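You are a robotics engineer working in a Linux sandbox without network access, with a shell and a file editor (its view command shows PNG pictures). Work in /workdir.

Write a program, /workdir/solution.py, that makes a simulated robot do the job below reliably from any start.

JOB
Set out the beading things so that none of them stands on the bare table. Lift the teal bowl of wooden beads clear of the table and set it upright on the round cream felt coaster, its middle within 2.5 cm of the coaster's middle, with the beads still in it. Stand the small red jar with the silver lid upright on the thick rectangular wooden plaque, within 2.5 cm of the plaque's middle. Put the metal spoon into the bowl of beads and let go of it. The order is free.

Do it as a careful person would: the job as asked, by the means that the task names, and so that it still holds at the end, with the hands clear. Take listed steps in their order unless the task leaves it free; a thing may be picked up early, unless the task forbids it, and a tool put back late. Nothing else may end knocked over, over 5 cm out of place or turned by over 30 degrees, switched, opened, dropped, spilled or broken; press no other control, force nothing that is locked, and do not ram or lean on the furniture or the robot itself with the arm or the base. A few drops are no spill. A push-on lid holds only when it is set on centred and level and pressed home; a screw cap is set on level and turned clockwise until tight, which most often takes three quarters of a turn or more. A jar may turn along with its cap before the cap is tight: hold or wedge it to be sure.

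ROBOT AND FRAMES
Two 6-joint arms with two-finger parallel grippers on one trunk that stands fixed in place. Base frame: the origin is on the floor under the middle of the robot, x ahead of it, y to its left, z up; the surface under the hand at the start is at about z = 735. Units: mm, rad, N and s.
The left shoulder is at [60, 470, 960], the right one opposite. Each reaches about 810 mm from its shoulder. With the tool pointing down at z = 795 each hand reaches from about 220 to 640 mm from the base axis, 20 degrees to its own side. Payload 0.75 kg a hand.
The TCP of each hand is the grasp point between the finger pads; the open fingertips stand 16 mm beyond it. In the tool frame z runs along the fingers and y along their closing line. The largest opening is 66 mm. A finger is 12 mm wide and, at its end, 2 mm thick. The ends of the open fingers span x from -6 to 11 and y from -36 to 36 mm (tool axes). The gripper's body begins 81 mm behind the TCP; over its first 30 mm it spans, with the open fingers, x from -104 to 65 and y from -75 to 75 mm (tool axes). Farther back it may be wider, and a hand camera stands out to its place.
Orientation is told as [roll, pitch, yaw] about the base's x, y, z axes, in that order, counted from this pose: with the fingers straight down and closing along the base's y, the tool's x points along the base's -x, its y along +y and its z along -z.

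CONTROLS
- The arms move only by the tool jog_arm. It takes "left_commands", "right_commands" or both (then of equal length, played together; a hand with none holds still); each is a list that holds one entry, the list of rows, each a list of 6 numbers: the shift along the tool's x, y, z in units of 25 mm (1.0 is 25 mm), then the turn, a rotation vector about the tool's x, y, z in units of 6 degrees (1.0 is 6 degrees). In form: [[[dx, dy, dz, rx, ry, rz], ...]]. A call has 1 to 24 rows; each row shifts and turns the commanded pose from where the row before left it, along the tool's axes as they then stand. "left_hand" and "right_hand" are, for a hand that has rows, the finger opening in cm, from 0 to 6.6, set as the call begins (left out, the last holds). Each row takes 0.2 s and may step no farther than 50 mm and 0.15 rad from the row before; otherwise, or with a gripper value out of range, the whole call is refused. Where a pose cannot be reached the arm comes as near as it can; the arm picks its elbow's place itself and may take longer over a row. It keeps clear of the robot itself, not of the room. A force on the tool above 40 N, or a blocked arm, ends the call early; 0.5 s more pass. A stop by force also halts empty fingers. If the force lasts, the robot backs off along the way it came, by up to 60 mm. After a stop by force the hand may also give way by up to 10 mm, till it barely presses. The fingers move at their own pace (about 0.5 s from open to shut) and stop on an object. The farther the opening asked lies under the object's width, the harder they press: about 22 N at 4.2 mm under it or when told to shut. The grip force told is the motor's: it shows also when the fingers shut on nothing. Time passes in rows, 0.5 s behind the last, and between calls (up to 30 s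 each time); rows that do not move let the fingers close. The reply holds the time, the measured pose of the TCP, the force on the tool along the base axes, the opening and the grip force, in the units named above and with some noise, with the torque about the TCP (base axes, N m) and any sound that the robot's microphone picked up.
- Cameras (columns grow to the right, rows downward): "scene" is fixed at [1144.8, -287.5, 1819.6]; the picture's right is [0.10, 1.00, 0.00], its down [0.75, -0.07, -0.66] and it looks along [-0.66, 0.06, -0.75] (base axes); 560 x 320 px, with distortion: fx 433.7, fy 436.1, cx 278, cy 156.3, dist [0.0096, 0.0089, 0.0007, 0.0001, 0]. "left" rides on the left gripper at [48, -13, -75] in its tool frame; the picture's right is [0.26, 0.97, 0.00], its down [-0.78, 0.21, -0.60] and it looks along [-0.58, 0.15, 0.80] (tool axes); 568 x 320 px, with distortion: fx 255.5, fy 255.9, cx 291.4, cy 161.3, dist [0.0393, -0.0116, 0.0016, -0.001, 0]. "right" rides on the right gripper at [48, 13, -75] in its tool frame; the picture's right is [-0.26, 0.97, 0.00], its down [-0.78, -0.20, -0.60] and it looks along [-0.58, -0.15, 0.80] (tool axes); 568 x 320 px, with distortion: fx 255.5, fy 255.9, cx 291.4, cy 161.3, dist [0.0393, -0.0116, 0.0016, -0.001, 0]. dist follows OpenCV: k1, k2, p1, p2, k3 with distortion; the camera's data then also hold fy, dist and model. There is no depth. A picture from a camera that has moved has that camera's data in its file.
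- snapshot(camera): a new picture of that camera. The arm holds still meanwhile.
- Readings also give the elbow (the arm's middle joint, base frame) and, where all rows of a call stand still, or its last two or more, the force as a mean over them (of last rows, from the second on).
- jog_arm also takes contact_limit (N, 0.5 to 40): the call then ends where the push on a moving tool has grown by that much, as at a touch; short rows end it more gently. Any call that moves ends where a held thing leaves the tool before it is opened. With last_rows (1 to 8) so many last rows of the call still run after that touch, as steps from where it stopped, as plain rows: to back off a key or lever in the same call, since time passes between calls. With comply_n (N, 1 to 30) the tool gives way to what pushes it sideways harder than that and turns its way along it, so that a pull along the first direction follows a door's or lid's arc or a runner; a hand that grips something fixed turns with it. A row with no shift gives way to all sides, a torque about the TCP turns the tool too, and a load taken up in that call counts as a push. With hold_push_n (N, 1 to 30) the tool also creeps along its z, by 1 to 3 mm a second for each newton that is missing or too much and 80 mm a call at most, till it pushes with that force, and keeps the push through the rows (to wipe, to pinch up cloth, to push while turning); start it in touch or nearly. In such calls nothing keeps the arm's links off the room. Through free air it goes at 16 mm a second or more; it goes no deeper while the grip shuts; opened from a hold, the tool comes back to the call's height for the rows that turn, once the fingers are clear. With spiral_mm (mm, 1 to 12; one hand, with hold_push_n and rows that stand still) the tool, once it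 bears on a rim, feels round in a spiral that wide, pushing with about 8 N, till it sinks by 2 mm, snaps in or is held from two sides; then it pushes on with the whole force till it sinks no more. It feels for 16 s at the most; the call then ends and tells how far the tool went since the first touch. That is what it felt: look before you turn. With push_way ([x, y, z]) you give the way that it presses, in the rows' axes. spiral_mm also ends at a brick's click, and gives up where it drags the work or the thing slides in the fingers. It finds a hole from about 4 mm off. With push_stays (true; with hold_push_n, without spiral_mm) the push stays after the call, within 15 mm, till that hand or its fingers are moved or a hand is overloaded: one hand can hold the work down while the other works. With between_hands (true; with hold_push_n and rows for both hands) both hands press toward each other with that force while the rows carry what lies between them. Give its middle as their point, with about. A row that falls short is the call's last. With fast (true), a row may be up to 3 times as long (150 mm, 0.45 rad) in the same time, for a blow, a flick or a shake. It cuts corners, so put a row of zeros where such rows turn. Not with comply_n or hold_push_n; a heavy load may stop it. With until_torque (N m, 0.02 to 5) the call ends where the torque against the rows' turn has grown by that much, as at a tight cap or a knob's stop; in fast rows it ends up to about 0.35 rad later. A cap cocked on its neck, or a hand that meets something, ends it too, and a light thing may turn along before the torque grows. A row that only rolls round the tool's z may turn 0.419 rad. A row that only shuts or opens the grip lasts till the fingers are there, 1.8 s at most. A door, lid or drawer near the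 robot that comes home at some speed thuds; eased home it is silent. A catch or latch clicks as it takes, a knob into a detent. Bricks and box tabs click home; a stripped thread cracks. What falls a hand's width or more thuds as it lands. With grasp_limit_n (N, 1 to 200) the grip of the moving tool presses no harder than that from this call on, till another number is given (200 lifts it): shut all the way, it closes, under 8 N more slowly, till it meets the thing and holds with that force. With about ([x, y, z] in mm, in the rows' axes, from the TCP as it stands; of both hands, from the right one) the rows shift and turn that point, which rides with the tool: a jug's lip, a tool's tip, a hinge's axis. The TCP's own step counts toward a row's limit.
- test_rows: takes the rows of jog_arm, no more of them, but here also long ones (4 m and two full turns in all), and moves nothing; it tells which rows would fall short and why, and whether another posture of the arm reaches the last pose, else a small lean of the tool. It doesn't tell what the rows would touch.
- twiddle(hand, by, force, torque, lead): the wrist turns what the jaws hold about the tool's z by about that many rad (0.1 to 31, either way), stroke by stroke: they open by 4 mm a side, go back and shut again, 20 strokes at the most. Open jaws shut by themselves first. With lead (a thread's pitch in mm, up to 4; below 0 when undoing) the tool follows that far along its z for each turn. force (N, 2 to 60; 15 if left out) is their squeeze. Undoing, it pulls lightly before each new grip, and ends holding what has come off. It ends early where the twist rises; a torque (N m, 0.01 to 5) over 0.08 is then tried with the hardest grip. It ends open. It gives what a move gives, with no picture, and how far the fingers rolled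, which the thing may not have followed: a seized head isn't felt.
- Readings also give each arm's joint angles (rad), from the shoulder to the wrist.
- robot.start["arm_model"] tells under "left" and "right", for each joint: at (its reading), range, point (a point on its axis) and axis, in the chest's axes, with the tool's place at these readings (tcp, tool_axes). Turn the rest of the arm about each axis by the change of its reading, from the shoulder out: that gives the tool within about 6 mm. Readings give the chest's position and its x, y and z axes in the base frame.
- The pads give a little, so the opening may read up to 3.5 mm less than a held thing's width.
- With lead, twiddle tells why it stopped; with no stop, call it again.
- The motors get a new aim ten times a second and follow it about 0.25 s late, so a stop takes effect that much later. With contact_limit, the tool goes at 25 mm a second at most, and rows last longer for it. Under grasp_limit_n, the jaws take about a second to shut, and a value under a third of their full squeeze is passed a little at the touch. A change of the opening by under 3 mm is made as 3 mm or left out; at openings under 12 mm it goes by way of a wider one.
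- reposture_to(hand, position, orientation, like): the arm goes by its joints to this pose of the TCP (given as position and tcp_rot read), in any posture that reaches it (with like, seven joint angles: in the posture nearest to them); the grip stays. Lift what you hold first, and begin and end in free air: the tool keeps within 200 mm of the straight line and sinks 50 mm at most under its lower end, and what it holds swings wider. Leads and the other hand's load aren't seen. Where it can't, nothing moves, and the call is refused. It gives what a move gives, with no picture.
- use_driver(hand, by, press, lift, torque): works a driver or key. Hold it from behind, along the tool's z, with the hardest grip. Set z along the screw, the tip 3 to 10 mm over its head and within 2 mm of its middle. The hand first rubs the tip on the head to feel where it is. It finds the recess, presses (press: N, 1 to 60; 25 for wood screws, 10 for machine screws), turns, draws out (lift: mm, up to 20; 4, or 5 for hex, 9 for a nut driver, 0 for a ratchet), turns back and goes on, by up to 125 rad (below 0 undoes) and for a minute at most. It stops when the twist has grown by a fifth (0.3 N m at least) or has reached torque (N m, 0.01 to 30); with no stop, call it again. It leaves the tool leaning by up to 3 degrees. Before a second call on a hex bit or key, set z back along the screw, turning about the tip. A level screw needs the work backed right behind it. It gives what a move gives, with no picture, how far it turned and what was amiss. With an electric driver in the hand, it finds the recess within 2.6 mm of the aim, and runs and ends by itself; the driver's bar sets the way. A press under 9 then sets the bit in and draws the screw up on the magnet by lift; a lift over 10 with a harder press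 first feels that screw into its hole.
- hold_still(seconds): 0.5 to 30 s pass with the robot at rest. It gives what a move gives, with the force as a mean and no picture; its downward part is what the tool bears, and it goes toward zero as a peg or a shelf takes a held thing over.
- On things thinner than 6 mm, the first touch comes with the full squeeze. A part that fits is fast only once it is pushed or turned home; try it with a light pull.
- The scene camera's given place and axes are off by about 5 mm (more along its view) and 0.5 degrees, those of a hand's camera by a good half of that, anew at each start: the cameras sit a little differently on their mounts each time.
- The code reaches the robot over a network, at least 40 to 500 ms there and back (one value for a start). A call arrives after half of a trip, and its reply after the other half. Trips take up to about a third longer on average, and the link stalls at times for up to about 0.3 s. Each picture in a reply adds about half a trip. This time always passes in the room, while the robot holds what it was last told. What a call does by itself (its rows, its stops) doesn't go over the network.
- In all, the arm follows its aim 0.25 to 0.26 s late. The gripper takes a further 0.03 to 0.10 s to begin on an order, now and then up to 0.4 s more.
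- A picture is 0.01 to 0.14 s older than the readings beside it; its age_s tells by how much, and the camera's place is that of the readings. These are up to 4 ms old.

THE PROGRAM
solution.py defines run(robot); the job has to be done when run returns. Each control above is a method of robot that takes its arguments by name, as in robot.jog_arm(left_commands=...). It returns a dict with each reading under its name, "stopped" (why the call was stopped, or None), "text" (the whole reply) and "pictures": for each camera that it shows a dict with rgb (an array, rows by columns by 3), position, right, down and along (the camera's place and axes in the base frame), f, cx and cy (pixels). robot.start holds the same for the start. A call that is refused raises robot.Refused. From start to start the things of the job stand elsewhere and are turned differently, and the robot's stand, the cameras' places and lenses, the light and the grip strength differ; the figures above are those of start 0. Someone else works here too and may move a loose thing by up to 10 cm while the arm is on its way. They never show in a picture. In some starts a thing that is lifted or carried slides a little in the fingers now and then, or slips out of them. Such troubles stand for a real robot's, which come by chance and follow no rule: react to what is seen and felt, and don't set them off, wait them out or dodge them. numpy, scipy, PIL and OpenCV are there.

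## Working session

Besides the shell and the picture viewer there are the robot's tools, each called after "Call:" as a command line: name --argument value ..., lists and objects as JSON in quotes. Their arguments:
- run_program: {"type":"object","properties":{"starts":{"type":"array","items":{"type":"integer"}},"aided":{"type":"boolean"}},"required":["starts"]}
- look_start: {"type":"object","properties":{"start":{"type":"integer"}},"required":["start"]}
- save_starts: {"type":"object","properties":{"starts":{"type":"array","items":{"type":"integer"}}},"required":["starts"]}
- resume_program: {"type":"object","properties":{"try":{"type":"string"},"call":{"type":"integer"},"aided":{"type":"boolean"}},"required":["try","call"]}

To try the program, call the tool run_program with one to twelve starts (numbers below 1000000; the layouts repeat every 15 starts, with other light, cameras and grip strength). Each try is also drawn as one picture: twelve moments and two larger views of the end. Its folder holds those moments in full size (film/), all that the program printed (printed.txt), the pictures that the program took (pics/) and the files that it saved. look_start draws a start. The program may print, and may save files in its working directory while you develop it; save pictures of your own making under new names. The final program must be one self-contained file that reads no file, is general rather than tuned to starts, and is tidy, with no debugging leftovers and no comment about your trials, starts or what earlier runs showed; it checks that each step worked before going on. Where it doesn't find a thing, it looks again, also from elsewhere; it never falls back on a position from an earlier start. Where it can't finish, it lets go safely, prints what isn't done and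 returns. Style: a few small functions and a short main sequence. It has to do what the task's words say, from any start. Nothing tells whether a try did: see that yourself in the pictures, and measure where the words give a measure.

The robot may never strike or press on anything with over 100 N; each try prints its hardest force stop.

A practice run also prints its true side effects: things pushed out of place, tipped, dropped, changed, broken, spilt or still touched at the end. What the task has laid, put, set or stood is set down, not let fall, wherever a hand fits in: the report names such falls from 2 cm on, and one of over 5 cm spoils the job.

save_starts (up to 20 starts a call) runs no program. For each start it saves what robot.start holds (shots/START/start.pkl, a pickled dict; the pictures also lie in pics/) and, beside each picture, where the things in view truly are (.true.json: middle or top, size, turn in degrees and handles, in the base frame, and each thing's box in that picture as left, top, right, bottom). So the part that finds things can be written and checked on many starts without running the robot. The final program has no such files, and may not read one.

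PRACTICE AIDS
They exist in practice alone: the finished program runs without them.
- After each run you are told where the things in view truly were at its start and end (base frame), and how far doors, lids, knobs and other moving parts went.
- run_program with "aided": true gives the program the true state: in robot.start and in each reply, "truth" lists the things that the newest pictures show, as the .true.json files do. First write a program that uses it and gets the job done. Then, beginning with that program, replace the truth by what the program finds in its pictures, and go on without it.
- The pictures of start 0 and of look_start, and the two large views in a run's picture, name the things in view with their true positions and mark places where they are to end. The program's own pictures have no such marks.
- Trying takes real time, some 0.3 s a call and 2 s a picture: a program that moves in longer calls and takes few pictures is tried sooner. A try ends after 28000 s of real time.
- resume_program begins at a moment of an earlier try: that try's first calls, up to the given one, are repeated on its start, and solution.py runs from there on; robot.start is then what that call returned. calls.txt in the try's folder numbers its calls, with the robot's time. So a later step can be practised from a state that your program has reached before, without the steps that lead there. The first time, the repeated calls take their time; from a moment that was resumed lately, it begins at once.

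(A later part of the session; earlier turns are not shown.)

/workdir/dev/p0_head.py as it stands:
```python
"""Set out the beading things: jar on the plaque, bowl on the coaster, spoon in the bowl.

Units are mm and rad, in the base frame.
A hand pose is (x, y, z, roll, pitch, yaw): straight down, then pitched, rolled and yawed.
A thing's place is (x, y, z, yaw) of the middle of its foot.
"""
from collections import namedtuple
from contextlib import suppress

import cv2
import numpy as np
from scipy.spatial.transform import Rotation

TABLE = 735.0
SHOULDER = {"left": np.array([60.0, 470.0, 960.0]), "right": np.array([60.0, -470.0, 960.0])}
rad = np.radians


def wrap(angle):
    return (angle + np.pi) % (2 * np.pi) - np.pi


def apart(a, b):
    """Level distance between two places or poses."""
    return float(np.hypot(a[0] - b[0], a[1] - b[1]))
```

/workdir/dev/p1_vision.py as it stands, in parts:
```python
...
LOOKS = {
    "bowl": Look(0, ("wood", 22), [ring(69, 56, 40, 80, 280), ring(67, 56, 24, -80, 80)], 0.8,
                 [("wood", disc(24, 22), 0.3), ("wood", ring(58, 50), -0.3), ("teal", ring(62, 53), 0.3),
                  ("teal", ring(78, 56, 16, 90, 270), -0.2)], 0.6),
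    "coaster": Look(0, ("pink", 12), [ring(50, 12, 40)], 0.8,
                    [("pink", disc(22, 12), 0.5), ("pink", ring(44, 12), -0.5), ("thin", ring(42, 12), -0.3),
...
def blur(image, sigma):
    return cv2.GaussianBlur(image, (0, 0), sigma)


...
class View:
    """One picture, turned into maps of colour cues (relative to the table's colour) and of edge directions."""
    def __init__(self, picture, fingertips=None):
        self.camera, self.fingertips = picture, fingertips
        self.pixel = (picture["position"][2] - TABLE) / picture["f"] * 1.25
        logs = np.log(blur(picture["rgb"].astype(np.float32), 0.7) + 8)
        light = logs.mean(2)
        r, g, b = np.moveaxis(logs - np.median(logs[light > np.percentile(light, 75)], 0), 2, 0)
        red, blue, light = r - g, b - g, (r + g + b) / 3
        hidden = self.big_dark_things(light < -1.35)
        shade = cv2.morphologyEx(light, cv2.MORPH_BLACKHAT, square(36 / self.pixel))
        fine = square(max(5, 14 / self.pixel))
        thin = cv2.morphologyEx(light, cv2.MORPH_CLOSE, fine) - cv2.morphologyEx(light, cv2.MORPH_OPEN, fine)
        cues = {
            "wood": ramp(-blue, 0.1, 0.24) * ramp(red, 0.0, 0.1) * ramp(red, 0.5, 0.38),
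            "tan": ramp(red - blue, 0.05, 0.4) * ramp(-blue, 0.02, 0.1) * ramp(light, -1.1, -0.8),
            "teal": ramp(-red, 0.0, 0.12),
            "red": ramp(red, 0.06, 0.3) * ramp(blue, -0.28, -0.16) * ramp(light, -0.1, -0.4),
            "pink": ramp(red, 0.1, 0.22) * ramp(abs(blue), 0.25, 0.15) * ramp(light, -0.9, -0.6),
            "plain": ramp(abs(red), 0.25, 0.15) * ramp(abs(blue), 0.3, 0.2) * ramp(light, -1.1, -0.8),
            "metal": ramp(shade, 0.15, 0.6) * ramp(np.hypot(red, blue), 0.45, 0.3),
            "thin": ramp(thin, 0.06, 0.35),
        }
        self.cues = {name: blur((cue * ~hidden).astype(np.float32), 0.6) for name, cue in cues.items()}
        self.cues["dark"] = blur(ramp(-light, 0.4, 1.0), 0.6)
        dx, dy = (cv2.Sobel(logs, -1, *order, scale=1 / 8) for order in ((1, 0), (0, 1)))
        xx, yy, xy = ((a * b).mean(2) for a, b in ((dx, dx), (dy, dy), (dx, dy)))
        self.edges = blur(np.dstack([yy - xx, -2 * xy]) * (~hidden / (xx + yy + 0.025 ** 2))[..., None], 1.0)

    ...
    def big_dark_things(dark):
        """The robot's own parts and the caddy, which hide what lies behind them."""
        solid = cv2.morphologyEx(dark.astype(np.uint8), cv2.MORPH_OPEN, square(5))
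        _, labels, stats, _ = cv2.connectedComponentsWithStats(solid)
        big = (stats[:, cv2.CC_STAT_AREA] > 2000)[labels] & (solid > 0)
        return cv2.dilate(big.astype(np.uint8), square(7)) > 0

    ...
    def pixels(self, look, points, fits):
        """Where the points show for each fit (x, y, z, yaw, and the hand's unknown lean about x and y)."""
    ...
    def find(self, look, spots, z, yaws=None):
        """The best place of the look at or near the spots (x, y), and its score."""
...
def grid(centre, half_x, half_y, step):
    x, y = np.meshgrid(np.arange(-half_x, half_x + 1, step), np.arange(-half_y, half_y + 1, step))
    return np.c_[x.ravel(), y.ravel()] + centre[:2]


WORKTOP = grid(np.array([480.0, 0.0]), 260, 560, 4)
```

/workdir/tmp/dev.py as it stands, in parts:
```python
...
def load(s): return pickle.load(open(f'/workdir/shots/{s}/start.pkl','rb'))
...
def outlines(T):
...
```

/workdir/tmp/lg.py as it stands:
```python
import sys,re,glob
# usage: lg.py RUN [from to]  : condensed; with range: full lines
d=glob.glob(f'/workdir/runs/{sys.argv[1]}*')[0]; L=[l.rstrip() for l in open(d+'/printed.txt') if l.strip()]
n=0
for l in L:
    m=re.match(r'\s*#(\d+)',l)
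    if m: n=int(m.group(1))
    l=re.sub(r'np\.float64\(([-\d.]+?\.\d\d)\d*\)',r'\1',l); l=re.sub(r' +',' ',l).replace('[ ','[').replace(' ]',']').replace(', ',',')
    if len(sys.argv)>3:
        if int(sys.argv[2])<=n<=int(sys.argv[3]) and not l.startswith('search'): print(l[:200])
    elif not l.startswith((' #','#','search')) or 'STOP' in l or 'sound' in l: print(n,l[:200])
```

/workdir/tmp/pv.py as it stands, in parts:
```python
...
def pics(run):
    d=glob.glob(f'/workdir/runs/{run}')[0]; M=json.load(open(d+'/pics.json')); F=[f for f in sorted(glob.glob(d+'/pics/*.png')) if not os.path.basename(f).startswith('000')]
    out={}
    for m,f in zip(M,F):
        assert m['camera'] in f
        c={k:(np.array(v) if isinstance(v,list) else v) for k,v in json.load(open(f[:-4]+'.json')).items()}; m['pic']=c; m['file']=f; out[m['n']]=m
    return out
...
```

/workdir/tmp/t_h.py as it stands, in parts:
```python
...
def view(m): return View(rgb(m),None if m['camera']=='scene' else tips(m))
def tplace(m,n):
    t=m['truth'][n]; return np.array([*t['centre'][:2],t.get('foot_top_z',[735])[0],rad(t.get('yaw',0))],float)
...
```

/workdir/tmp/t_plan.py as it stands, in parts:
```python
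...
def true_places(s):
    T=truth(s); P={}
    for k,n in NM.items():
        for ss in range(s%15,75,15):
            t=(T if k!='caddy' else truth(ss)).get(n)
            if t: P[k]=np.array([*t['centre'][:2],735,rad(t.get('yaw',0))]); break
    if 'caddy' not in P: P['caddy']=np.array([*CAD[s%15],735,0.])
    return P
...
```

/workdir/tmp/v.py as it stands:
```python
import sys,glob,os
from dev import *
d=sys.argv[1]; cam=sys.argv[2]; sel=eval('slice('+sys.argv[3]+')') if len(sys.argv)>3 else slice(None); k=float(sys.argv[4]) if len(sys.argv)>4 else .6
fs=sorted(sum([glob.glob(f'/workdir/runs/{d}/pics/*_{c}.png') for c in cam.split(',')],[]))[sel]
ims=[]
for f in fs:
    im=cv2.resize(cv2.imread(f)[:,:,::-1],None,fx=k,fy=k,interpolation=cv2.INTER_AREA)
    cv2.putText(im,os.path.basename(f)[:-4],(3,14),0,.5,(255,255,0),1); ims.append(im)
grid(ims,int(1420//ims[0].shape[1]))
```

```bash
cd /workdir; cat tmp/pv.py tmp/t_h.py tmp/t_plan.py tmp/t_plan2.py tmp/t_vis.py; ls tmp
```

```text
import sys,glob,json,os
from dev import *
def pics(run):
    d=glob.glob(f'/workdir/runs/{run}')[0]; M=json.load(open(d+'/pics.json')); F=[f for f in sorted(glob.glob(d+'/pics/*.png')) if not os.path.basename(f).startswith('000')]
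    out={}
    for m,f in zip(M,F):
        assert m['camera'] in f
        c={k:(np.array(v) if isinstance(v,list) else v) for k,v in json.load(open(f[:-4]+'.json')).items()}; m['pic']=c; m['file']=f; out[m['n']]=m
    return out
def rgb(m): m['pic']['rgb']=np.ascontiguousarray(cv2.imread(m['file'])[:,:,::-1]); return m['pic']
if __name__=='__main__':
    ims=[]; k=float(sys.argv[1])
    for a in sys.argv[2:]:
        r,ns=a.split(':'); P=pics(r)
        for n in ns.split(','):
            im=cv2.resize(rgb(P[int(n)])['rgb'],None,fx=k,fy=k,interpolation=cv2.INTER_AREA); cv2.putText(im,f'{r} {n}',(3,14),0,.5,(255,255,0),1); ims.append(im)
    grid(ims,int(1420//ims[0].shape[1]))
from pv import *
import dev
exec(open('/workdir/dev/p0_head.py').read()+open('/workdir/dev/p1_vision.py').read()+open('/workdir/dev/p2_plan.py').read())
def tips(m):
    s=m['camera']; r=m['reading']; R=Rotation.from_euler('xyz',r[s+'_tcp_rot']).as_matrix()*[-1,1,-1]
    return np.array(r[s+'_position'])+16*R[:,2]
def view(m): return View(rgb(m),None if m['camera']=='scene' else tips(m))
def tplace(m,n):
    t=m['truth'][n]; return np.array([*t['centre'][:2],t.get('foot_top_z',[735])[0],rad(t.get('yaw',0))],float)
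def zoom(v,p,half,size=230,pts=None):
    u=v.project(np.array([p[0],p[1],p[2]+30.])); pic=v.camera
    h=max(12,int(half/np.linalg.norm(pic['position']-p[:3])*pic['f'])); k=size/(2*h)
    im=cv2.resize(cv2.getRectSubPix(pic['rgb'],(2*h,2*h),(float(u[0]),float(u[1]))),(size,size),interpolation=cv2.INTER_CUBIC)
    if pts is not None:
        for q in pts: cv2.circle(im,(int((q[0]-u[0]+h)*k),int((q[1]-u[1]+h)*k)),1,(255,255,0),-1)
    return im
if __name__=='__main__':
    ims=[]
    for r in ['009_start0','009_start1','009_start2','011_start3','011_start4','011_start5','011_start7','011_start10','011_start14']:
        m=[m for m in pics(r).values() if m['camera']=='scene'][-1]; v=view(m); p=tplace(m,'bowl')
        f,sc=v.find(LOOKS['bowl'],grid(p,32,32,4),p[2])
        ims+=[zoom(v,f,110),zoom(v,f,110,pts=np.vstack([v.pixels(LOOKS['bowl'],o,np.r_[f,0,0][None])[0] for o in LOOKS['bowl'].outlines]))]
        cv2.putText(ims[-1],f'{r[4:]} {sc:.2f}',(3,14),0,.5,(255,255,0),1)
    dev.grid(ims,6)
from dev import *
exec(open('/workdir/dev/p0_head.py').read()+open('/workdir/dev/p2_plan.py').read())
import time
NM={'bowl':'wood bead bowl','jar':'bead jar','coaster':'wool coaster','plaque':'wooden plaque','spoon':'bead spoon','caddy':'turning tool caddy basket'}
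CAD={6:(654,385),7:(704,335),9:(654,385)}
def true_places(s):
    T=truth(s); P={}
    for k,n in NM.items():
        for ss in range(s%15,75,15):
            t=(T if k!='caddy' else truth(ss)).get(n)
            if t: P[k]=np.array([*t['centre'][:2],735,rad(t.get('yaw',0))]); break
    if 'caddy' not in P: P['caddy']=np.array([*CAD[s%15],735,0.])
    return P
def best(name,P):
    out=[]
    for side in SHOULDER:
        G=[g for g,_ in HANDLING[name].grips]; H=np.array([h for _,h in HANDLING[name].grips])
        p,c=pick_costs(side,name,G,P); q,d=put_costs(side,name,G,P)
        tot=c.min(0)+d.min(0)+H; i=tot.argmin()
        out.append(f"{side[0]} {tot[i]:7.1f} ({min(c.min(0)[i],99):4.1f},{min(d.min(0)[i],99):4.1f}) x{G[i][0]:4.0f} {np.degrees(G[i][3:]).round().astype(int)}" if tot[i]<1000 else '-')
    return '  |  '.join(out)
if __name__=='__main__':
  q=np.array([368,-390.8,815.3,0,rad(-33),rad(14)]); print('stall',posture('right',q,tool_axes(q))[2])
  for s in range(15):
    P=true_places(s); t=time.time()
    print(s,'jar   ',best('jar',P)); P['jar']=P['plaque']+[0,0,16,0]
    print('   bowl  ',best('bowl',P)); print('   spoon1',best('spoon',P)); P['bowl']=P['coaster']+[0,0,12,0]
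    print('   spoon2',best('spoon',P), round(time.time()-t,1))
from t_plan import true_places
import time
exec(open('/workdir/solution.py').read())
for side in SHOULDER:
    h=np.r_[330.0, SHOULDER[side][1] * 0.95, 1070, 0, rad(-25), 0]; print(posture(side,h,tool_axes(h))[2])
for s in range(15):
    P=true_places(s); t=time.time(); out=[]
    for n in ('jar','bowl','spoon'):
        p=choose(n,P)
        if p.cost>1000:
            spots = grid(np.array([450.0, 0.0]), 150, 400, 50); spots = np.c_[spots, np.full(len(spots), TABLE), np.zeros((len(spots), 1))]
            p=choose(n,P,spots[clearance(spots[:, None, :3], 85, without(P, n)) > 0])
        out.append(f"{n} {p.side[0]} {p.cost:5.1f} x{p.grip[0]:3.0f} {np.degrees(p.grip[3:]).round().astype(int)} {np.degrees(p.pick_yaw):4.0f} {np.degrees(p.put_yaw):4.0f} {'' if p.spot is None else p.spot[:2]}")
        P[n]=P[HANDLING[n].base]+[0,0,HANDLING[n].rest[2],0]
    print(s,' | '.join(out),round(time.time()-t,1))
from t_plan import *
exec(open('/workdir/dev/p1_vision.py').read())
import dev
from multiprocessing import Pool
def one(s):
    v=View(load(s)['pictures']['scene']); P=true_places(s); out={}
    for n in NAMES:
        t=time.time()
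        spots=WORKTOP if n!='caddy' else grid(np.array([600.,200]),200,500,5)
        f,sc=v.find(LOOKS[n],spots,TABLE)
        if f is None: f=np.zeros(4)
        far=spots[np.hypot(*(spots-P[n][:2]).T)>(60 if n!='spoon' else 100)]
        f2,s2=v.find(LOOKS[n],far,TABLE)
        per=LOOKS[n].period
        dy=np.degrees((f[3]-P[n][3]+per/2)%per-per/2) if per else 0
        out[n]=(*(f-P[n])[:2],dy,sc,s2,time.time()-t,*(f2[:2] if f2 is not None else (0,0)))
    return out
if __name__=='__main__':
    NAMES=sys.argv[1].split(',') if len(sys.argv)>1 else list(LOOKS)
    S=sorted(int(x) for x in __import__('os').listdir('/workdir/shots'))
    cv2.setNumThreads(1)
    R=Pool(2).map(one,S)
    np.set_printoptions(precision=2,suppress=True,linewidth=200)
    for n in NAMES:
        A=np.array([r[n] for r in R]); e=np.hypot(A[:,0],A[:,1])
        ref=np.array([np.median([r[m][:2] for m in NAMES if m!='caddy'] or [(0,0)],0) for r in R]); e2=np.hypot(*(A[:,:2]-ref).T)
        print(n,'err med/max',np.median(e).round(1),e.max().round(1),'rel',np.median(e2).round(1),np.sort(e2)[-3:],'yaw',np.sort(abs(A[:,2]))[-3:],'t',A[:,5].mean().round(1))
        print('   low',[(S[i],round(float(A[i,3]),2)) for i in np.argsort(A[:,3])[:5]],'med',np.median(A[:,3]).round(2))
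        print('   false',[(S[i],round(float(A[i,4]),2),A[i,6:].round().astype(int).tolist()) for i in np.argsort(-A[:,4])[:4]])
        print('   bad',[(S[i],A[i,:4].round(2).tolist()) for i in range(len(S)) if e2[i]>(12 if n!='caddy' else 25) or abs(A[i,2])>12])
a.py
crop.py
dev.py
exp_lib.py
lg.py
m.png
m0.png
m1.png
m2.png
mont.py
mont2.py
pv.py
t_cad.py
t_cad2.py
t_cad3.py
t_h.py
t_plan.py
t_plan2.py
t_vis.py
v.py
```

```bash
cd /workdir; python tmp/lg.py 011_start10 52 107 | cut -c1-190; python tmp/lg.py 011_start14 | cut -c1-200
```

```text
#52 snap right
sight bowl [348.57 25.94 734.55 -0.3] 0.8 err [3.6 -2.1] z -0.5 tyaw -178.0
 #53 r t87.3 n5 [336.6,-58.5,831.4] [15 1 15] F [-10.9,-12.7,3.1] w 66.1 0.1
#54 snap right
sight bowl [353.34 29.7 734.54 0.08] 0.71 err [8.3 1.7] z -0.5 tyaw -178.0
 #55 r t89.5 n4 [337.7,-56.4,831.8] [16 0 15] F [-5.0,-5.7,4.2] w 50.1 0.1
 #56 r t91.5 n6 [368.6,-33.1,777.7] [16 0 15] F [-12.9,-13.7,3.8] w 50.1 0.0
grasp bowl [369.9 -32.12 778. 0.28 0. 0.26] [-1.3 -0.98 -0.3 -0. 0.01 -0.]
 #57 r t93.4 n4 [369.6,-31.1,778.1] [16 0 16] F [-7.7,-8.4,4.5] w 5.3 20.9 HELD bowl [6. 56. 32.] tilt 0
 #58 r t95.2 n5 [365.6,-38.2,802.7] [14 2 15] F [-2.7,-2.0,-12.1] w 5.0 21.0 HELD bowl [1. 55. 35.] tilt 5
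 #59 r t96.5 n3 [369.7,-31.7,833.1] [16 0 15] F [2.6,5.4,-9.1] w 5.0 21.1 HELD bowl [1. 55. 36.] tilt 3
 #60 r t100.5 n16 [307.4,-291.5,834.9] [18 -2 30] F [14.2,6.9,-7.9] w 5.0 21.1 HELD bowl [2. 55. 34.] tilt 2
 #61 r t101.4 n1 [304.0,-300.8,830.1] [16 0 30] F [15.4,4.6,-8.8] w 5.0 21.1 HELD bowl [2. 56. 35.] tilt 3
#62 snap scene {'bowl': (271,-248,812,3),'coaster': (267,-241,741,0),'jar': (602,-159,784,0),'plaque': (600,-158,743,0),'spoon': (497,92,742,0)}
 #63 r t102.7 n1 [304.2,-301.3,829.6] [16 -1 30] F [7.4,1.7,-3.3] w 5.0 20.8 HELD bowl [2. 55. 35.] tilt 3
 #64 r t103.6 n1 [304.7,-300.0,829.7] [16 -1 30] F [-2.1,0.0,0.3] w 5.0 21.1 HELD bowl [2. 55. 34.] tilt 3
 #65 r t104.6 n1 [305.0,-300.1,828.8] [16 -1 30] F [1.2,-0.4,5.2] w 5.0 21.2 HELD bowl [2. 56. 34.] tilt 3
 #66 r t105.5 n1 [303.7,-300.0,825.2] [16 -1 30] F [1.0,-0.6,3.5] w 5.0 20.6 HELD bowl [1. 56. 35.] tilt 3
 #67 r t106.5 n1 [304.3,-299.7,822.9] [16 -1 30] F [-0.4,0.3,1.8] w 5.0 21.2 HELD bowl [2. 56. 34.] tilt 3
 #68 r t107.4 n1 [302.8,-299.3,820.1] [16 0 30] F [1.6,-0.2,5.1] w 5.0 21.2 HELD bowl [2. 56. 35.] tilt 3
 #69 r t108.3 n1 [301.9,-300.0,815.8] [16 0 30] F [-3.0,-2.9,3.1] w 5.0 20.8 HELD bowl [2. 56. 35.] tilt 3
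 #70 r t109.2 n1 [303.3,-299.7,813.4] [16 0 30] F [1.8,1.3,3.5] w 5.0 20.9 HELD bowl [2. 56. 34.] tilt 3
 #71 r t110.1 n1 [304.3,-299.6,811.3] [16 0 30] F [4.2,1.8,4.5] w 5.0 20.7 HELD bowl [2. 56. 35.] tilt 3
 #72 r t111.0 n1 [304.0,-300.0,808.8] [16 0 30] F [2.8,0.0,4.1] w 5.0 20.9 HELD bowl [2. 56. 34.] tilt 3
 #73 r t111.9 n1 [303.9,-300.3,804.6] [16 0 30] F [4.7,0.4,5.5] w 5.0 21.0 HELD bowl [2. 56. 34.] tilt 3
 #74 r t112.9 n1 [302.4,-299.8,802.3] [16 0 30] F [0.9,2.0,4.5] w 5.0 21.0 HELD bowl [2. 56. 34.] tilt 3
 #75 r t113.8 n1 [302.6,-299.9,799.5] [16 0 30] F [1.9,2.0,4.6] w 5.0 20.9 HELD bowl [2. 56. 35.] tilt 3
 #76 r t114.7 n1 [303.4,-299.7,796.5] [16 0 30] F [4.0,1.3,4.2] w 5.0 20.3 HELD bowl [2. 56. 34.] tilt 3
 #77 r t115.7 n1 [303.2,-300.2,794.0] [16 0 30] F [3.8,2.0,5.8] w 4.8 20.9 HELD bowl [1. 56. 34.] tilt 3
 #78 r t116.6 n1 [303.8,-300.1,790.8] [16 0 30] F [5.0,1.2,7.7] w 4.8 20.9 HELD bowl [2. 57. 33.] tilt 1
 #79 r t117.5 n1 [304.0,-299.9,788.4] [16 -1 30] F [3.8,-0.6,8.3] w 4.8 20.9 HELD bowl [3. 57. 32.] tilt 0
 #80 r t118.5 n1 [303.3,-300.8,787.0] [16 0 30] F [-1.1,-4.5,12.0] w 4.8 21.3 HELD bowl [2. 57. 32.] tilt 0
 #81 r t119.4 n1 [303.5,-300.9,785.8] [16 0 30] F [-2.8,-5.9,20.5] w 4.8 21.0 HELD bowl [3. 58. 31.] tilt 1
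 #82 r t120.3 n1 [304.7,-300.9,785.0] [16 0 30] F [-0.3,-7.9,26.1] w 5.0 20.2 HELD bowl [3. 58. 30.] tilt 2
 #83 r t121.2 n1 [305.6,-301.5,783.7] [16 -1 30] F [-3.3,-11.1,28.0] w 5.3 20.4 HELD bowl [3. 58. 28.] tilt 4
 #84 r t122.2 n1 [306.7,-301.6,781.8] [16 -1 30] F [0.3,-11.6,30.7] w 6.4 21.5 HELD bowl [4. 59. 24.] tilt 8
 #85 r t123.1 n1 [306.8,-300.7,781.4] [16 -1 30] F [-1.9,-12.9,35.0] w 6.4 21.2 HELD bowl [4. 60. 24.] tilt 8
 #86 r t124.2 n1 [306.9,-299.3,782.0] [16 -1 30] F [0.0,-1.3,7.4] w 6.7 21.1 HELD bowl [4. 60. 23.] tilt 8 STOP stopped in row 1 (right hand): the force on the tool passed its limit at 40 N 
 #87 r t129.8 n24 [370.2,-39.2,810.3] [15 0 15] F [-14.1,-17.0,-0.5] w 4.5 20.8 HELD bowl [0. 55. 35.] tilt 4
 #88 r t130.7 n1 [369.5,-39.2,806.9] [15 1 15] F [-12.4,-16.0,0.6] w 4.5 21.0 HELD bowl [0. 55. 35.] tilt 4
 #89 r t131.6 n1 [370.0,-38.8,804.7] [15 1 15] F [-8.8,-11.0,2.4] w 4.5 20.9 HELD bowl [-0. 56. 35.] tilt 4
 #90 r t132.5 n1 [370.3,-37.6,802.2] [15 1 15] F [-6.2,-7.5,2.2] w 4.5 20.8 HELD bowl [0. 56. 35.] tilt 4
 #91 r t133.4 n1 [370.5,-37.2,800.5] [15 0 15] F [-3.8,-3.0,2.7] w 4.5 20.7 HELD bowl [0. 55. 35.] tilt 4
 #92 r t134.3 n1 [371.2,-36.3,798.9] [15 0 15] F [0.6,2.1,3.4] w 4.5 21.0 HELD bowl [-0. 55. 35.] tilt 4
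 #93 r t135.3 n1 [371.5,-36.3,796.5] [15 0 15] F [4.5,5.1,3.4] w 4.5 21.3 HELD bowl [0. 55. 35.] tilt 3
 #94 r t136.2 n1 [370.2,-37.5,793.4] [15 0 15] F [3.5,5.0,3.1] w 4.5 20.9 HELD bowl [-0. 55. 35.] tilt 3
 #95 r t137.1 n1 [370.1,-39.7,787.9] [15 0 15] F [-9.1,-11.1,-0.3] w 4.5 21.5 HELD bowl [-0. 56. 35.] tilt 4
 #96 r t138.0 n1 [369.8,-40.2,785.4] [15 1 15] F [-5.5,-6.0,3.3] w 4.5 20.7 HELD bowl [1. 56. 35.] tilt 4
 #97 r t138.9 n1 [370.3,-38.5,784.5] [15 0 15] F [-1.4,-1.6,3.9] w 4.5 20.6 HELD bowl [-0. 55. 35.] tilt 4
 #98 r t139.9 n1 [371.0,-37.3,783.3] [15 0 15] F [3.3,4.1,4.7] w 4.5 21.3 HELD bowl [1. 56. 34.] tilt 3
 #99 r t140.8 n1 [371.2,-37.8,781.5] [15 0 15] F [0.3,0.7,5.6] w 4.5 21.3 HELD bowl [1. 56. 34.] tilt 2
 #100 r t141.7 n1 [371.2,-38.2,779.7] [15 0 15] F [-2.1,-4.3,6.6] w 4.5 21.2 HELD bowl [0. 57. 33.] tilt 1
 #101 r t142.7 n1 [371.5,-38.4,778.5] [15 0 15] F [-0.5,-2.8,10.4] w 4.5 20.9 HELD bowl [1. 56. 32.] tilt 0
 #102 r t143.6 n1 [372.2,-37.9,778.9] [15 0 15] F [-2.3,-4.8,12.6] w 4.5 21.5 HELD bowl [1. 57. 32.] tilt 0
lower [32.3 28.9 26.7 24.2 22.5 20.9 18.5 15.4 9.9 7.4 6.5 5.3 3.5 1.7 0.5 0.9]
 #103 r t146.3 n4 [372.0,-38.0,778.8] [15 0 15] F [3.3,4.7,-0.2] w 49.6 0.0
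 #104 r t148.8 n9 [331.7,-73.5,837.4] [14 1 15] F [12.9,14.0,-5.6] w 49.6 0.0
 #105 r t150.0 n2 [331.1,-72.8,859.9] [15 0 15] F [8.8,11.7,-6.4] w 49.6 0.0
 #106 r t151.5 n4 [330.7,-73.1,860.3] [15 0 15] F [9.1,11.1,-5.7] w 65.5 0.1
Trying again: stopped in row 1 (right hand): the force on the tool passed its limit at 40 N (the readings are from after the stop); the commanded pose is now the measured one
 #107 r t155.4 n16 [328.7,-448.9,1072.0] [2 -25 -1] F [8.8,2.7,3.8] w 65.5 0.1
6 plan jar right 1.3 [4.39 0. 40.66] [0. -17. 0. 0. 30.] None
9 sight plaque [592.61 -161.2 733.12 1.09] 1.02 err [7.6 3.8] z -1.9 tyaw -115.0
12 sight jar [387.76 -298.86 731.11 0.] 1.09 err [10.8 0.1] z -3.9 tyaw 57.0
14 sight jar [383.39 -296.94 729.6 -0.05] 1.07 err [6.4 2.1] z -5.4 tyaw 57.0
16 grasp jar [387.77 -296.94 775.66 0. -0.3 -0.] [-0.97 1.04 1.14 0. 0. 0.]
38 lower [41.7 38.8 36.7 34.5 28.6 25.3 22.4 21.2 16.7 14.7 10.6 6.5 3.5 3.8 0.8 0.8 0.3]
38 put jar [596.41 -159.01 791.66 0. -0.3 0.52] [1.79 2.01 0.34 0. -0.02 0.01]
43 sight jar [596.81 -163.49 746.88 -0.04] 0.85 err [8.8 3.5] z -4.1 tyaw 87.0
45 plan bowl right 0.8 [0. -64. 43.] [16. 0. 0. 15. 75.] None
49 sight coaster [347. -198.71 732.24 0.] 0.73 err [5. -6.7] z -2.8 tyaw 86.0
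53 sight bowl [268.97 130.95 732.3 -0.09] 0.86 err [5. -2.] z -2.7 tyaw -110.0
55 sight bowl [268.78 134.89 731.01 -0.23] 0.67 err [4.8 1.9] z -4.0 tyaw -110.0
57 grasp bowl [285.34 73.07 778. 0.28 0. 0.26] [-0.74 -0.47 -0.9 -0.01 0.01 -0.]
88 lower [37.3 37.6 37.2 37. 36.9 36.3 36.2 32.9 30.8 29.2 26.3 23.5 20.7 17.4 14.7 11.3 8.1 5.6 2.3 1.1 -1.7 -3.6 -4.8 -5.6 -6.5]
88 put bowl [408.82 -215.27 790. 0.28 0. 1.31] [2.78 0.47 -6.5 -0.01 -0.01 -0.]
92 sight bowl [348.67 -199.37 744.13 0.02] 0.71 err [2.7 2.6] z -2.9 tyaw -51.0
95 plan spoon right 17.9 [8.5 8.37 13.4] [-32. 9. 0. 139.64 75.] None
99 sight bowl [348.79 -198.65 744.75 -0.04] 0.98 err [2.8 3.4] z -2.3 tyaw -51.0
103 sight spoon [599.66 -7.12 734.47 2.4] 1.28 err [6.7 1.9] z -0.5 tyaw 139.0
105 sight spoon [593.97 -5.52 734.13 2.37] 1.34 err [1. 3.5] z -0.9 tyaw 139.0
114 lower [23.3 21.8 17.9 16.7 10.9 10.7 10.7 10.7]
116 grasp spoon [582.04 -5.58 748.4 -0.56 0.16 2.37] [-0.64 -0.72 6.8 -0. 0. 0.]
140 lower [42.5 39.4 35.3 32. 27.9 25.1 22.6 19.5 16. 13. 10.8 7.9 5.7 3.2 0.6 -1.5 -2.6 -4.1]
140 put spoon [337.57 -208.17 794.24 -0.51 0.6 1.54] [2.33 -0.53 -4.14 -0.01 0. 0.]
145 sight handle [341.8 -182.16 742.88 1.4] 0.46
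148 plan bowl right 8.5 [0. 64. 43.] [-16. -12. 0. 90. 45.] None
152 sight coaster None 0.0
152 Trying again: the coaster is not where it should be
154 plan bowl right 8.5 [0. 64. 43.] [-16. -12. 0. 90. 45.] None
157 sight coaster [434.36 -154.98 736.16 -0.07] 0.2 err [93.4 37.] z 1.2 tyaw 86.0
157 Trying again: the coaster is not where it should be
159 plan bowl right 8.5 [0. 64. 43.] [-16. -12. 0. 90. 45.] None
163 sight coaster None 0.0
163 Trying again: the coaster is not where it should be
165 plan bowl right 8.5 [0. 64. 43.] [-16. -12. 0. 90. 45.] None
168 sight coaster [392.18 -210.87 733.77 -0.01] 0.06 err [51.2 -18.9] z -1.2 tyaw 86.0
168 Trying again: the coaster is not where it should be
170 plan bowl right 8.5 [0. 64. 43.] [-16. -12. 0. 90. 45.] None
173 sight coaster None 0.0
173 Trying again: the coaster is not where it should be
175 plan bowl right 8.5 [0. 64. 43.] [-16. -12. 0. 90. 45.] None
178 sight coaster [409.75 -166.42 735.94 -0.22] 0.12 err [68.7 25.6] z 0.9 tyaw 86.0
178 Trying again: the coaster is not where it should be
180 plan bowl right 8.5 [0. 64. 43.] [-16. -12. 0. 90. 45.] None
183 sight coaster [378.89 -183.66 737.84 0.09] 0.06 err [37.9 8.3] z 2.8 tyaw 86.0
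183 Trying again: the coaster is not where it should be
185 plan bowl right 8.5 [0. 64. 43.] [-16. -12. 0. 90. 45.] None
189 sight coaster [334.82 -179. 737.45 0.05] 0.13 err [-6.2 13.] z 2.5 tyaw 86.0
189 Trying again: the coaster is not where it should be
191 plan bowl right 8.5 [0. 64. 43.] [-16. -12. 0. 90. 45.] None
194 sight coaster None 0.0
194 Trying again: the coaster is not where it should be
194 Not done: ['bowl']
```

```bash
cd /workdir; cat tmp/dev.py | head -40; cat tmp/t_cad.py; ls runs | tail -30
```

```text
import pickle, numpy as np, cv2, json, sys
from scipy.spatial.transform import Rotation as Rot
def load(s): return pickle.load(open(f'/workdir/shots/{s}/start.pkl','rb'))
def truth(s):
    T={}
    for c in ('scene','left','right'):
        for t in json.load(open(f'/workdir/shots/{s}/pics/000_{c}.true.json'))['things']: T.setdefault(t['name'],t)
    return T
def proj(c,P):
    P=np.asarray(P,float); d=P-c['position']
    z=d@c['along']; x=d@c['right']/z; y=d@c['down']/z
    k1,k2,p1,p2,k3=c['dist']; r=x*x+y*y; g=1+r*(k1+r*(k2+r*k3))
    return np.stack([c['cx']+c['f']*(x*g+2*p1*x*y+p2*(r+2*x*x)),c['cy']+c['fy']*(y*g+p1*(r+2*y*y)+2*p2*x*y)],-1)
def outlines(T):
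    a=np.linspace(0,2*np.pi,60); out=[]
    def circ(c,r,z): return np.c_[c[0]+r*np.cos(a),c[1]+r*np.sin(a),z+0*a]
    def rect(t,z):
        y=np.radians(t['yaw']); u=np.array([np.cos(y),np.sin(y)])*t['size'][0]/2; v=np.array([-np.sin(y),np.cos(y)])*t['size'][1]/2
        c=np.array(t['centre'][:2]); return np.array([list(c+i*u+j*v)+[z] for i,j in ((1,1),(1,-1),(-1,-1),(-1,1),(1,1))])
    for n,t in T.items():
        if n=='wood bead bowl': out.append(circ(t['centre'],69,t['foot_top_z'][1]))
        if n=='wool coaster': out.append(circ(t['centre'],50,t['foot_top_z'][1]))
        if n=='bead jar': out+= [circ(t['centre'],26,z) for z in t['foot_top_z']]
        if n=='wooden plaque': out.append(rect(t,751))
        if n=='bead spoon': out.append(rect(t,t['centre'][2]))
        if 'basket' in n: out+= [circ(t['centre'],170,873)]
    return out
def draw(c,curves,k=1,col=(0,255,0)):
    im=cv2.resize(c['rgb'],None,fx=k,fy=k,interpolation=cv2.INTER_CUBIC)
    for P in curves:
        if ((P-c['position'])@c['along']).min()<20: continue
        uv=(proj(c,P)+.5)*k-.5
        if np.abs(uv).max()<3000: cv2.polylines(im,[(uv*16).round().astype(np.int32)],False,col,1,cv2.LINE_AA,4)
    return im
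def grid(ims,n,path='/workdir/tmp/m.png'):
    h=max(i.shape[0] for i in ims); w=max(i.shape[1] for i in ims)
    ims=[np.pad(i,((0,h-i.shape[0]),(0,w-i.shape[1]),(0,0))) for i in ims]
    while len(ims)%n: ims.append(ims[0]*0)
    cv2.imwrite(path,np.vstack([np.hstack(ims[i:i+n]) for i in range(0,len(ims),n)])[:,:,::-1])
from t_plan import *
exec(open('/workdir/dev/p1_vision.py').read())
import dev
from multiprocessing import Pool
def one(s):
    st=load(s); P=true_places(s); out=[]
    for cam in ('scene','left'):
        v=View(st['pictures'][cam],None if cam=='scene' else np.array(st['left_position']))
        spots=grid(np.array([560.,0]),240,700,8)
        f,sc=v.find(LOOKS['caddy'],spots,TABLE)
        if f is None: f=np.zeros(4)
        out+=[*(f-P['caddy'])[:2],sc]
    return out
if __name__=='__main__':
    S=list(range(75)); cv2.setNumThreads(1)
    R=np.array(Pool(2).map(one,S))
    np.set_printoptions(precision=2,suppress=True,linewidth=200)
    for l in range(15): print(l,' | '.join('%4.0f %4.0f %.2f;%4.0f %4.0f %.2f'%tuple(R[s]) for s in range(l,75,15)))
002_start0
006_start0
007_start0
008_start0
008_start1
008_start6
009_start0
009_start1
009_start2
010_start0
010_start2
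010_start8
011_start10
011_start14
011_start3
011_start4
011_start5
011_start7
```

```bash
cd /workdir/tmp; cat > t_mask.py <<'E'
from t_h import *
import sys
RUNS=['009_start0','009_start1','009_start2','011_start3','011_start4','011_start5','011_start7','011_start10','011_start14']
for r in RUNS:
    P=pics(r); S=[m for m in P.values() if m['camera']=='scene']; out=[]
    for m in (S[0],S[-1]):
        v=view(m); q=tplace(m,'plaque'); q0=tplace(S[0],'plaque'); ref=view(S[0]).find(LOOKS['plaque'],grid(q0,24,24,4),735)[0][:2]-q0[:2]
        for n in ('bowl','jar'):
            p=tplace(m,n); f,sc=v.find(LOOKS[n],grid(p,32,32,4),p[2]); out.append(f"{n} {np.round(f[:2]-p[:2]-ref).astype(int)} {sc:.2f}")
    print(r,*out,sep=' | ')
E
python t_mask.py
cat > t_look.py <<'E'
from t_h import *
from t_plan import true_places
ims=[]
for s in (3,4,5,7,10,14):
    P=pics(f'011_start{s}'); T=true_places(s)
    for m in [m for m in P.values() if m['camera']!='scene'][:2]:
        v=view(m); f,sc=v.find(LOOKS['caddy'],WORKTOP[::3],TABLE)
        t=tplace(m,'caddy') if 'caddy' in m['truth'] else T['caddy']
        print(s,m['camera'],t[:2],None if f is None else np.round(f[:2]-t[:2]),round(sc,2))
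        im=v.camera['rgb'].copy()
        if f is not None and sc>.4:
            for q in v.pixels(LOOKS['caddy'],LOOKS['caddy'].outlines[0],np.r_[f,0,0][None])[0]: cv2.circle(im,(int(q[0]),int(q[1])),2,(255,255,0),-1)
        ims.append(cv2.resize(im,None,fx=.62,fy=.62,interpolation=cv2.INTER_AREA))
dev.grid(ims,4)
E
python t_look.py
```

```text
009_start0 | bowl [ 9 -3] 0.94 | jar [-4 -1] 0.88 | bowl [0 0] 1.09 | jar [-1 -1] 0.66
009_start1 | bowl [5 3] 0.84 | jar [-4 -1] 1.05 | bowl [-2  2] 0.86 | jar [-2 -2] 0.82
009_start2 | bowl [ 2 -1] 1.09 | jar [-2  0] 1.02 | bowl [0 0] 1.05 | jar [0 1] 0.75
011_start3 | bowl [ 9 -1] 0.93 | jar [-1 -4] 1.08 | bowl [-2 -2] 1.06 | jar [-1  0] 0.60
011_start4 | bowl [2 4] 1.10 | jar [-2  0] 0.76 | bowl [3 3] 0.85 | jar [1 0] 0.71
011_start5 | bowl [ 9 -6] 1.02 | jar [2 4] 0.93 | bowl [3 2] 1.02 | jar [-1 -2] 0.73
011_start7 | bowl [0 0] 1.06 | jar [-3  0] 1.00 | bowl [ 7 -2] 0.96 | jar [-1  0] 0.69
011_start10 | bowl [3 0] 1.05 | jar [-1 -1] 0.99 | bowl [13  6] 0.73 | jar [-1 -1] 0.68
011_start14 | bowl [11 -4] 0.92 | jar [1 0] 0.90 | bowl [5 0] 1.02 | jar [-1 -3] 0.56
3 left [654. 335.] [-36.  10.] 0.52
3 right [654. 335.] [  98. -638.] 0.49
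4 left [604. 335.] [ 3. -9.] 0.74
4 right [604. 335.] [  87. -630.] 0.44
5 left [604. 235.] [55. -8.] 0.59
5 right [604. 235.] [ -11. -573.] 0.39
7 left [704. 335.] [ -6. -16.] 0.54
7 right [704. 335.] [   6. -637.] 0.45
10 left [604. 335.] [  4. -10.] 0.67
10 right [604. 335.] [  62. -637.] 0.4
14 left [604. 336.] [ 2. -8.] 0.73
14 right [604. 336.] [  81. -657.] 0.45
```

View /workdir/tmp/m.png

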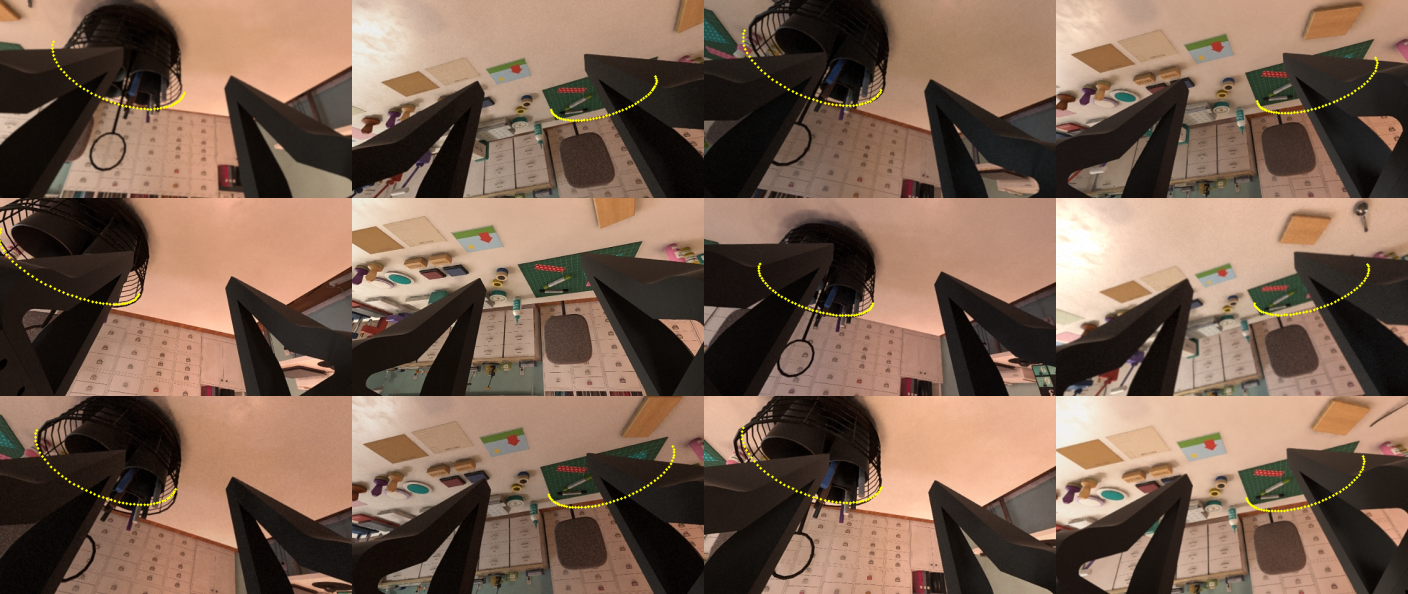

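```bash
cd /workdir/tmp; cat > t_cad4.py <<'E'
from t_plan import *
exec(open('/workdir/dev/p1_vision.py').read())
import dev
from multiprocessing import Pool
def one(s):
    st=load(s); P=true_places(s)
    v=View(st['pictures']['scene'])
    f,sc=v.find(LOOKS['caddy'],WORKTOP[::2],TABLE)
    pts=v.pixels(LOOKS['caddy'],LOOKS['caddy'].outlines[0],np.r_[f,0,0][None])[0]
    im=v.camera['rgb'].copy()
    for q in pts[::2]: cv2.circle(im,(int(q[0]),int(q[1])),1,(255,255,0),-1)
    im=im[60:,330:].copy(); cv2.putText(im,f'{s} {sc:.2f} {np.round(f[:2]-P["caddy"][:2])}',(3,14),0,.45,(255,255,0),1)
    return sc,f[:2]-P['caddy'][:2],im,P['caddy'][:2]
if __name__=='__main__':
    S=list(range(75)); cv2.setNumThreads(1)
    R=Pool(2).map(one,S)
    for l in range(15): print(l,R[l][3],' | '.join('%4.0f %4.0f %.2f'%(*R[s][1],R[s][0]) for s in range(l,75,15)))
    dev.grid([R[s][2] for s in np.argsort([r[0] for r in R])[:18]],6)
E
time python t_cad4.py
```

```text
0 [604. 236.]   -1  -22 1.16 |   -5   10 0.77 |   -3   13 1.00 |    3  -10 0.71 |   -7  -13 0.95
1 [604. 236.]   -6    2 0.93 |   -3   -5 0.78 |   -2  -20 0.93 |    1   -2 0.97 |    6   -5 0.90
2 [604. 286.]    3  -20 1.05 |   -5   -1 0.92 |   -3    2 0.73 |   -2   15 0.81 |   13   -9 0.85
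3 [654. 335.] -421    7 0.25 |   -1   16 0.62 |    3   12 0.69 | -451   62 0.25 |  -16   -7 1.22
4 [604. 335.]    5    4 1.00 |  -14   10 1.06 |   -2   -3 1.03 |   57  213 0.49 |  -16   30 1.05
5 [604. 235.]   -4  -26 0.92 |    9   -9 1.09 |   -1   14 1.19 |  -18  -19 0.49 |   -7  -10 1.09
6 [654. 385.]   13   -4 1.24 |   -6  -37 0.89 |    3    8 0.98 |   -0    6 0.84 |   -4   15 0.96
7 [704. 335.]   -4   -7 0.96 | -475 -514 0.23 |   10  -12 0.92 | -447 -896 0.29 | -475  -86 0.26
8 [654. 285.] -442  -20 0.28 |   -1  -22 0.98 |   -5    8 1.13 |    2    1 0.98 |  -20   19 1.00
9 [654. 385.] -427 -783 0.32 |    6   -5 1.00 | -418 -260 0.25 | -426  -28 0.24 | -420 -920 0.30
10 [604. 335.]    5   -3 1.05 | -393  -72 0.24 |  -15   16 1.14 |    3   -3 1.02 |    6    5 1.11
11 [654. 335.]    6   -9 0.99 |   79 -484 0.41 |   -9   13 0.90 |  -11   32 1.08 | -460   27 0.27
12 [604. 236.]  -66 -107 0.45 |   12  -17 0.91 |    7  -12 0.87 |   -3    5 0.95 |   -1    4 0.96
13 [604. 535.]   -7    2 0.90 |   -9   23 1.08 |    5    2 0.76 |   -3    9 1.06 |  132 -552 0.24
14 [604. 336.]   -0  -14 0.97 | -398  -13 0.24 |  -11   16 1.03 |   -3   -7 1.17 |    1   -1 1.02
real	0m10.641s
user	0m19.207s
sys	0m0.557s
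```

View /workdir/tmp/m.png

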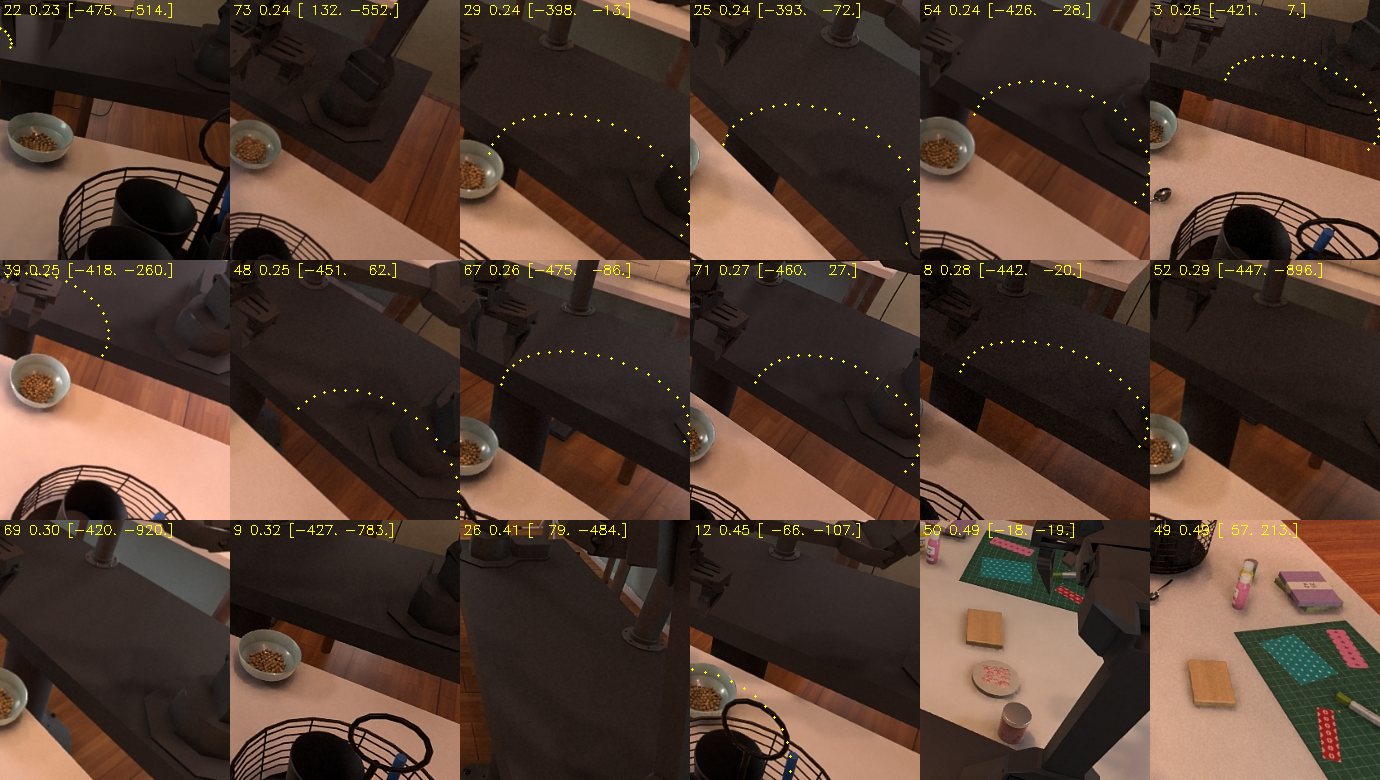

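```bash
cd /workdir; cp -r dev dev_v1; python - <<'E'
import re
p='/workdir/dev/p1_vision.py'; s=open(p).read()
s=s.replace('''        hidden = self.big_dark_things(light < -1.35)
''','''        hidden = self.big_dark_things(light < -1.35)
''')
s=s.replace('''        self.cues = {name: blur((cue * ~hidden).astype(np.float32), 0.6) for name, cue in cues.items()}
''','''        self.cues = {name: blur((cue * (~hidden | (name == "teal"))).astype(np.float32), 0.6) for name, cue in cues.items()}
''')
open('/workdir/tmp/p1_a.py','w').write(s)
s2=s.replace("(~hidden / (xx","((~hidden | (fingertips is None)) / (xx")
open('/workdir/tmp/p1_b.py','w').write(s2)
s3=open(p).read().replace("(~hidden / (xx","((~hidden | (fingertips is None)) / (xx")
open('/workdir/tmp/p1_c.py','w').write(s3)
E
cd tmp; for v in a b c; do echo $v; sed "s#^import sys#exec(open('/workdir/tmp/p1_$v.py').read()); view=lambda m: View(rgb(m))#" t_mask.py > t_mask2.py; python t_mask2.py | cut -d'|' -f1,2,4; done
```

```text
a
009_start0 | bowl [ 4 -1] 0.89 | bowl [0 0] 1.09 
009_start1 | bowl [1 3] 0.82 | bowl [-2  2] 0.86 
009_start2 | bowl [ 2 -1] 1.09 | bowl [0 0] 1.05 
011_start3 | bowl [ 0 -2] 0.84 | bowl [-2 -2] 1.06 
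011_start4 | bowl [2 4] 1.10 | bowl [2 3] 0.77 
011_start5 | bowl [ 8 -6] 1.04 | bowl [3 2] 1.02 
011_start7 | bowl [0 0] 1.06 | bowl [ 7 -2] 0.87 
011_start10 | bowl [3 0] 1.05 | bowl [1 2] 0.74 
011_start14 | bowl [ 9 -4] 0.91 | bowl [5 0] 1.02 
b
009_start0 | bowl [1 0] 1.03 | bowl [0 0] 1.09 
009_start1 | bowl [0 3] 1.03 | bowl [-2  2] 0.86 
009_start2 | bowl [ 2 -1] 1.09 | bowl [0 0] 1.05 
011_start3 | bowl [-3 -2] 1.05 | bowl [-2 -2] 1.06 
011_start4 | bowl [2 4] 1.10 | bowl [0 4] 0.91 
011_start5 | bowl [ 8 -7] 1.11 | bowl [3 2] 1.02 
011_start7 | bowl [0 0] 1.06 | bowl [-3  2] 1.04 
011_start10 | bowl [3 0] 1.05 | bowl [-1  1] 0.98 
011_start14 | bowl [ 3 -4] 1.04 | bowl [5 0] 1.02 
c
009_start0 | bowl [3 0] 1.04 | bowl [0 0] 1.09 
009_start1 | bowl [2 3] 1.02 | bowl [-2  2] 0.86 
009_start2 | bowl [ 2 -1] 1.09 | bowl [0 0] 1.05 
011_start3 | bowl [-2 -2] 1.03 | bowl [-2 -2] 1.06 
011_start4 | bowl [2 4] 1.10 | bowl [1 3] 0.97 
011_start5 | bowl [ 8 -6] 1.09 | bowl [3 2] 1.02 
011_start7 | bowl [0 0] 1.06 | bowl [1 0] 1.06 
011_start10 | bowl [3 0] 1.05 | bowl [1 2] 0.94 
011_start14 | bowl [ 5 -4] 1.03 | bowl [5 0] 1.02 
```

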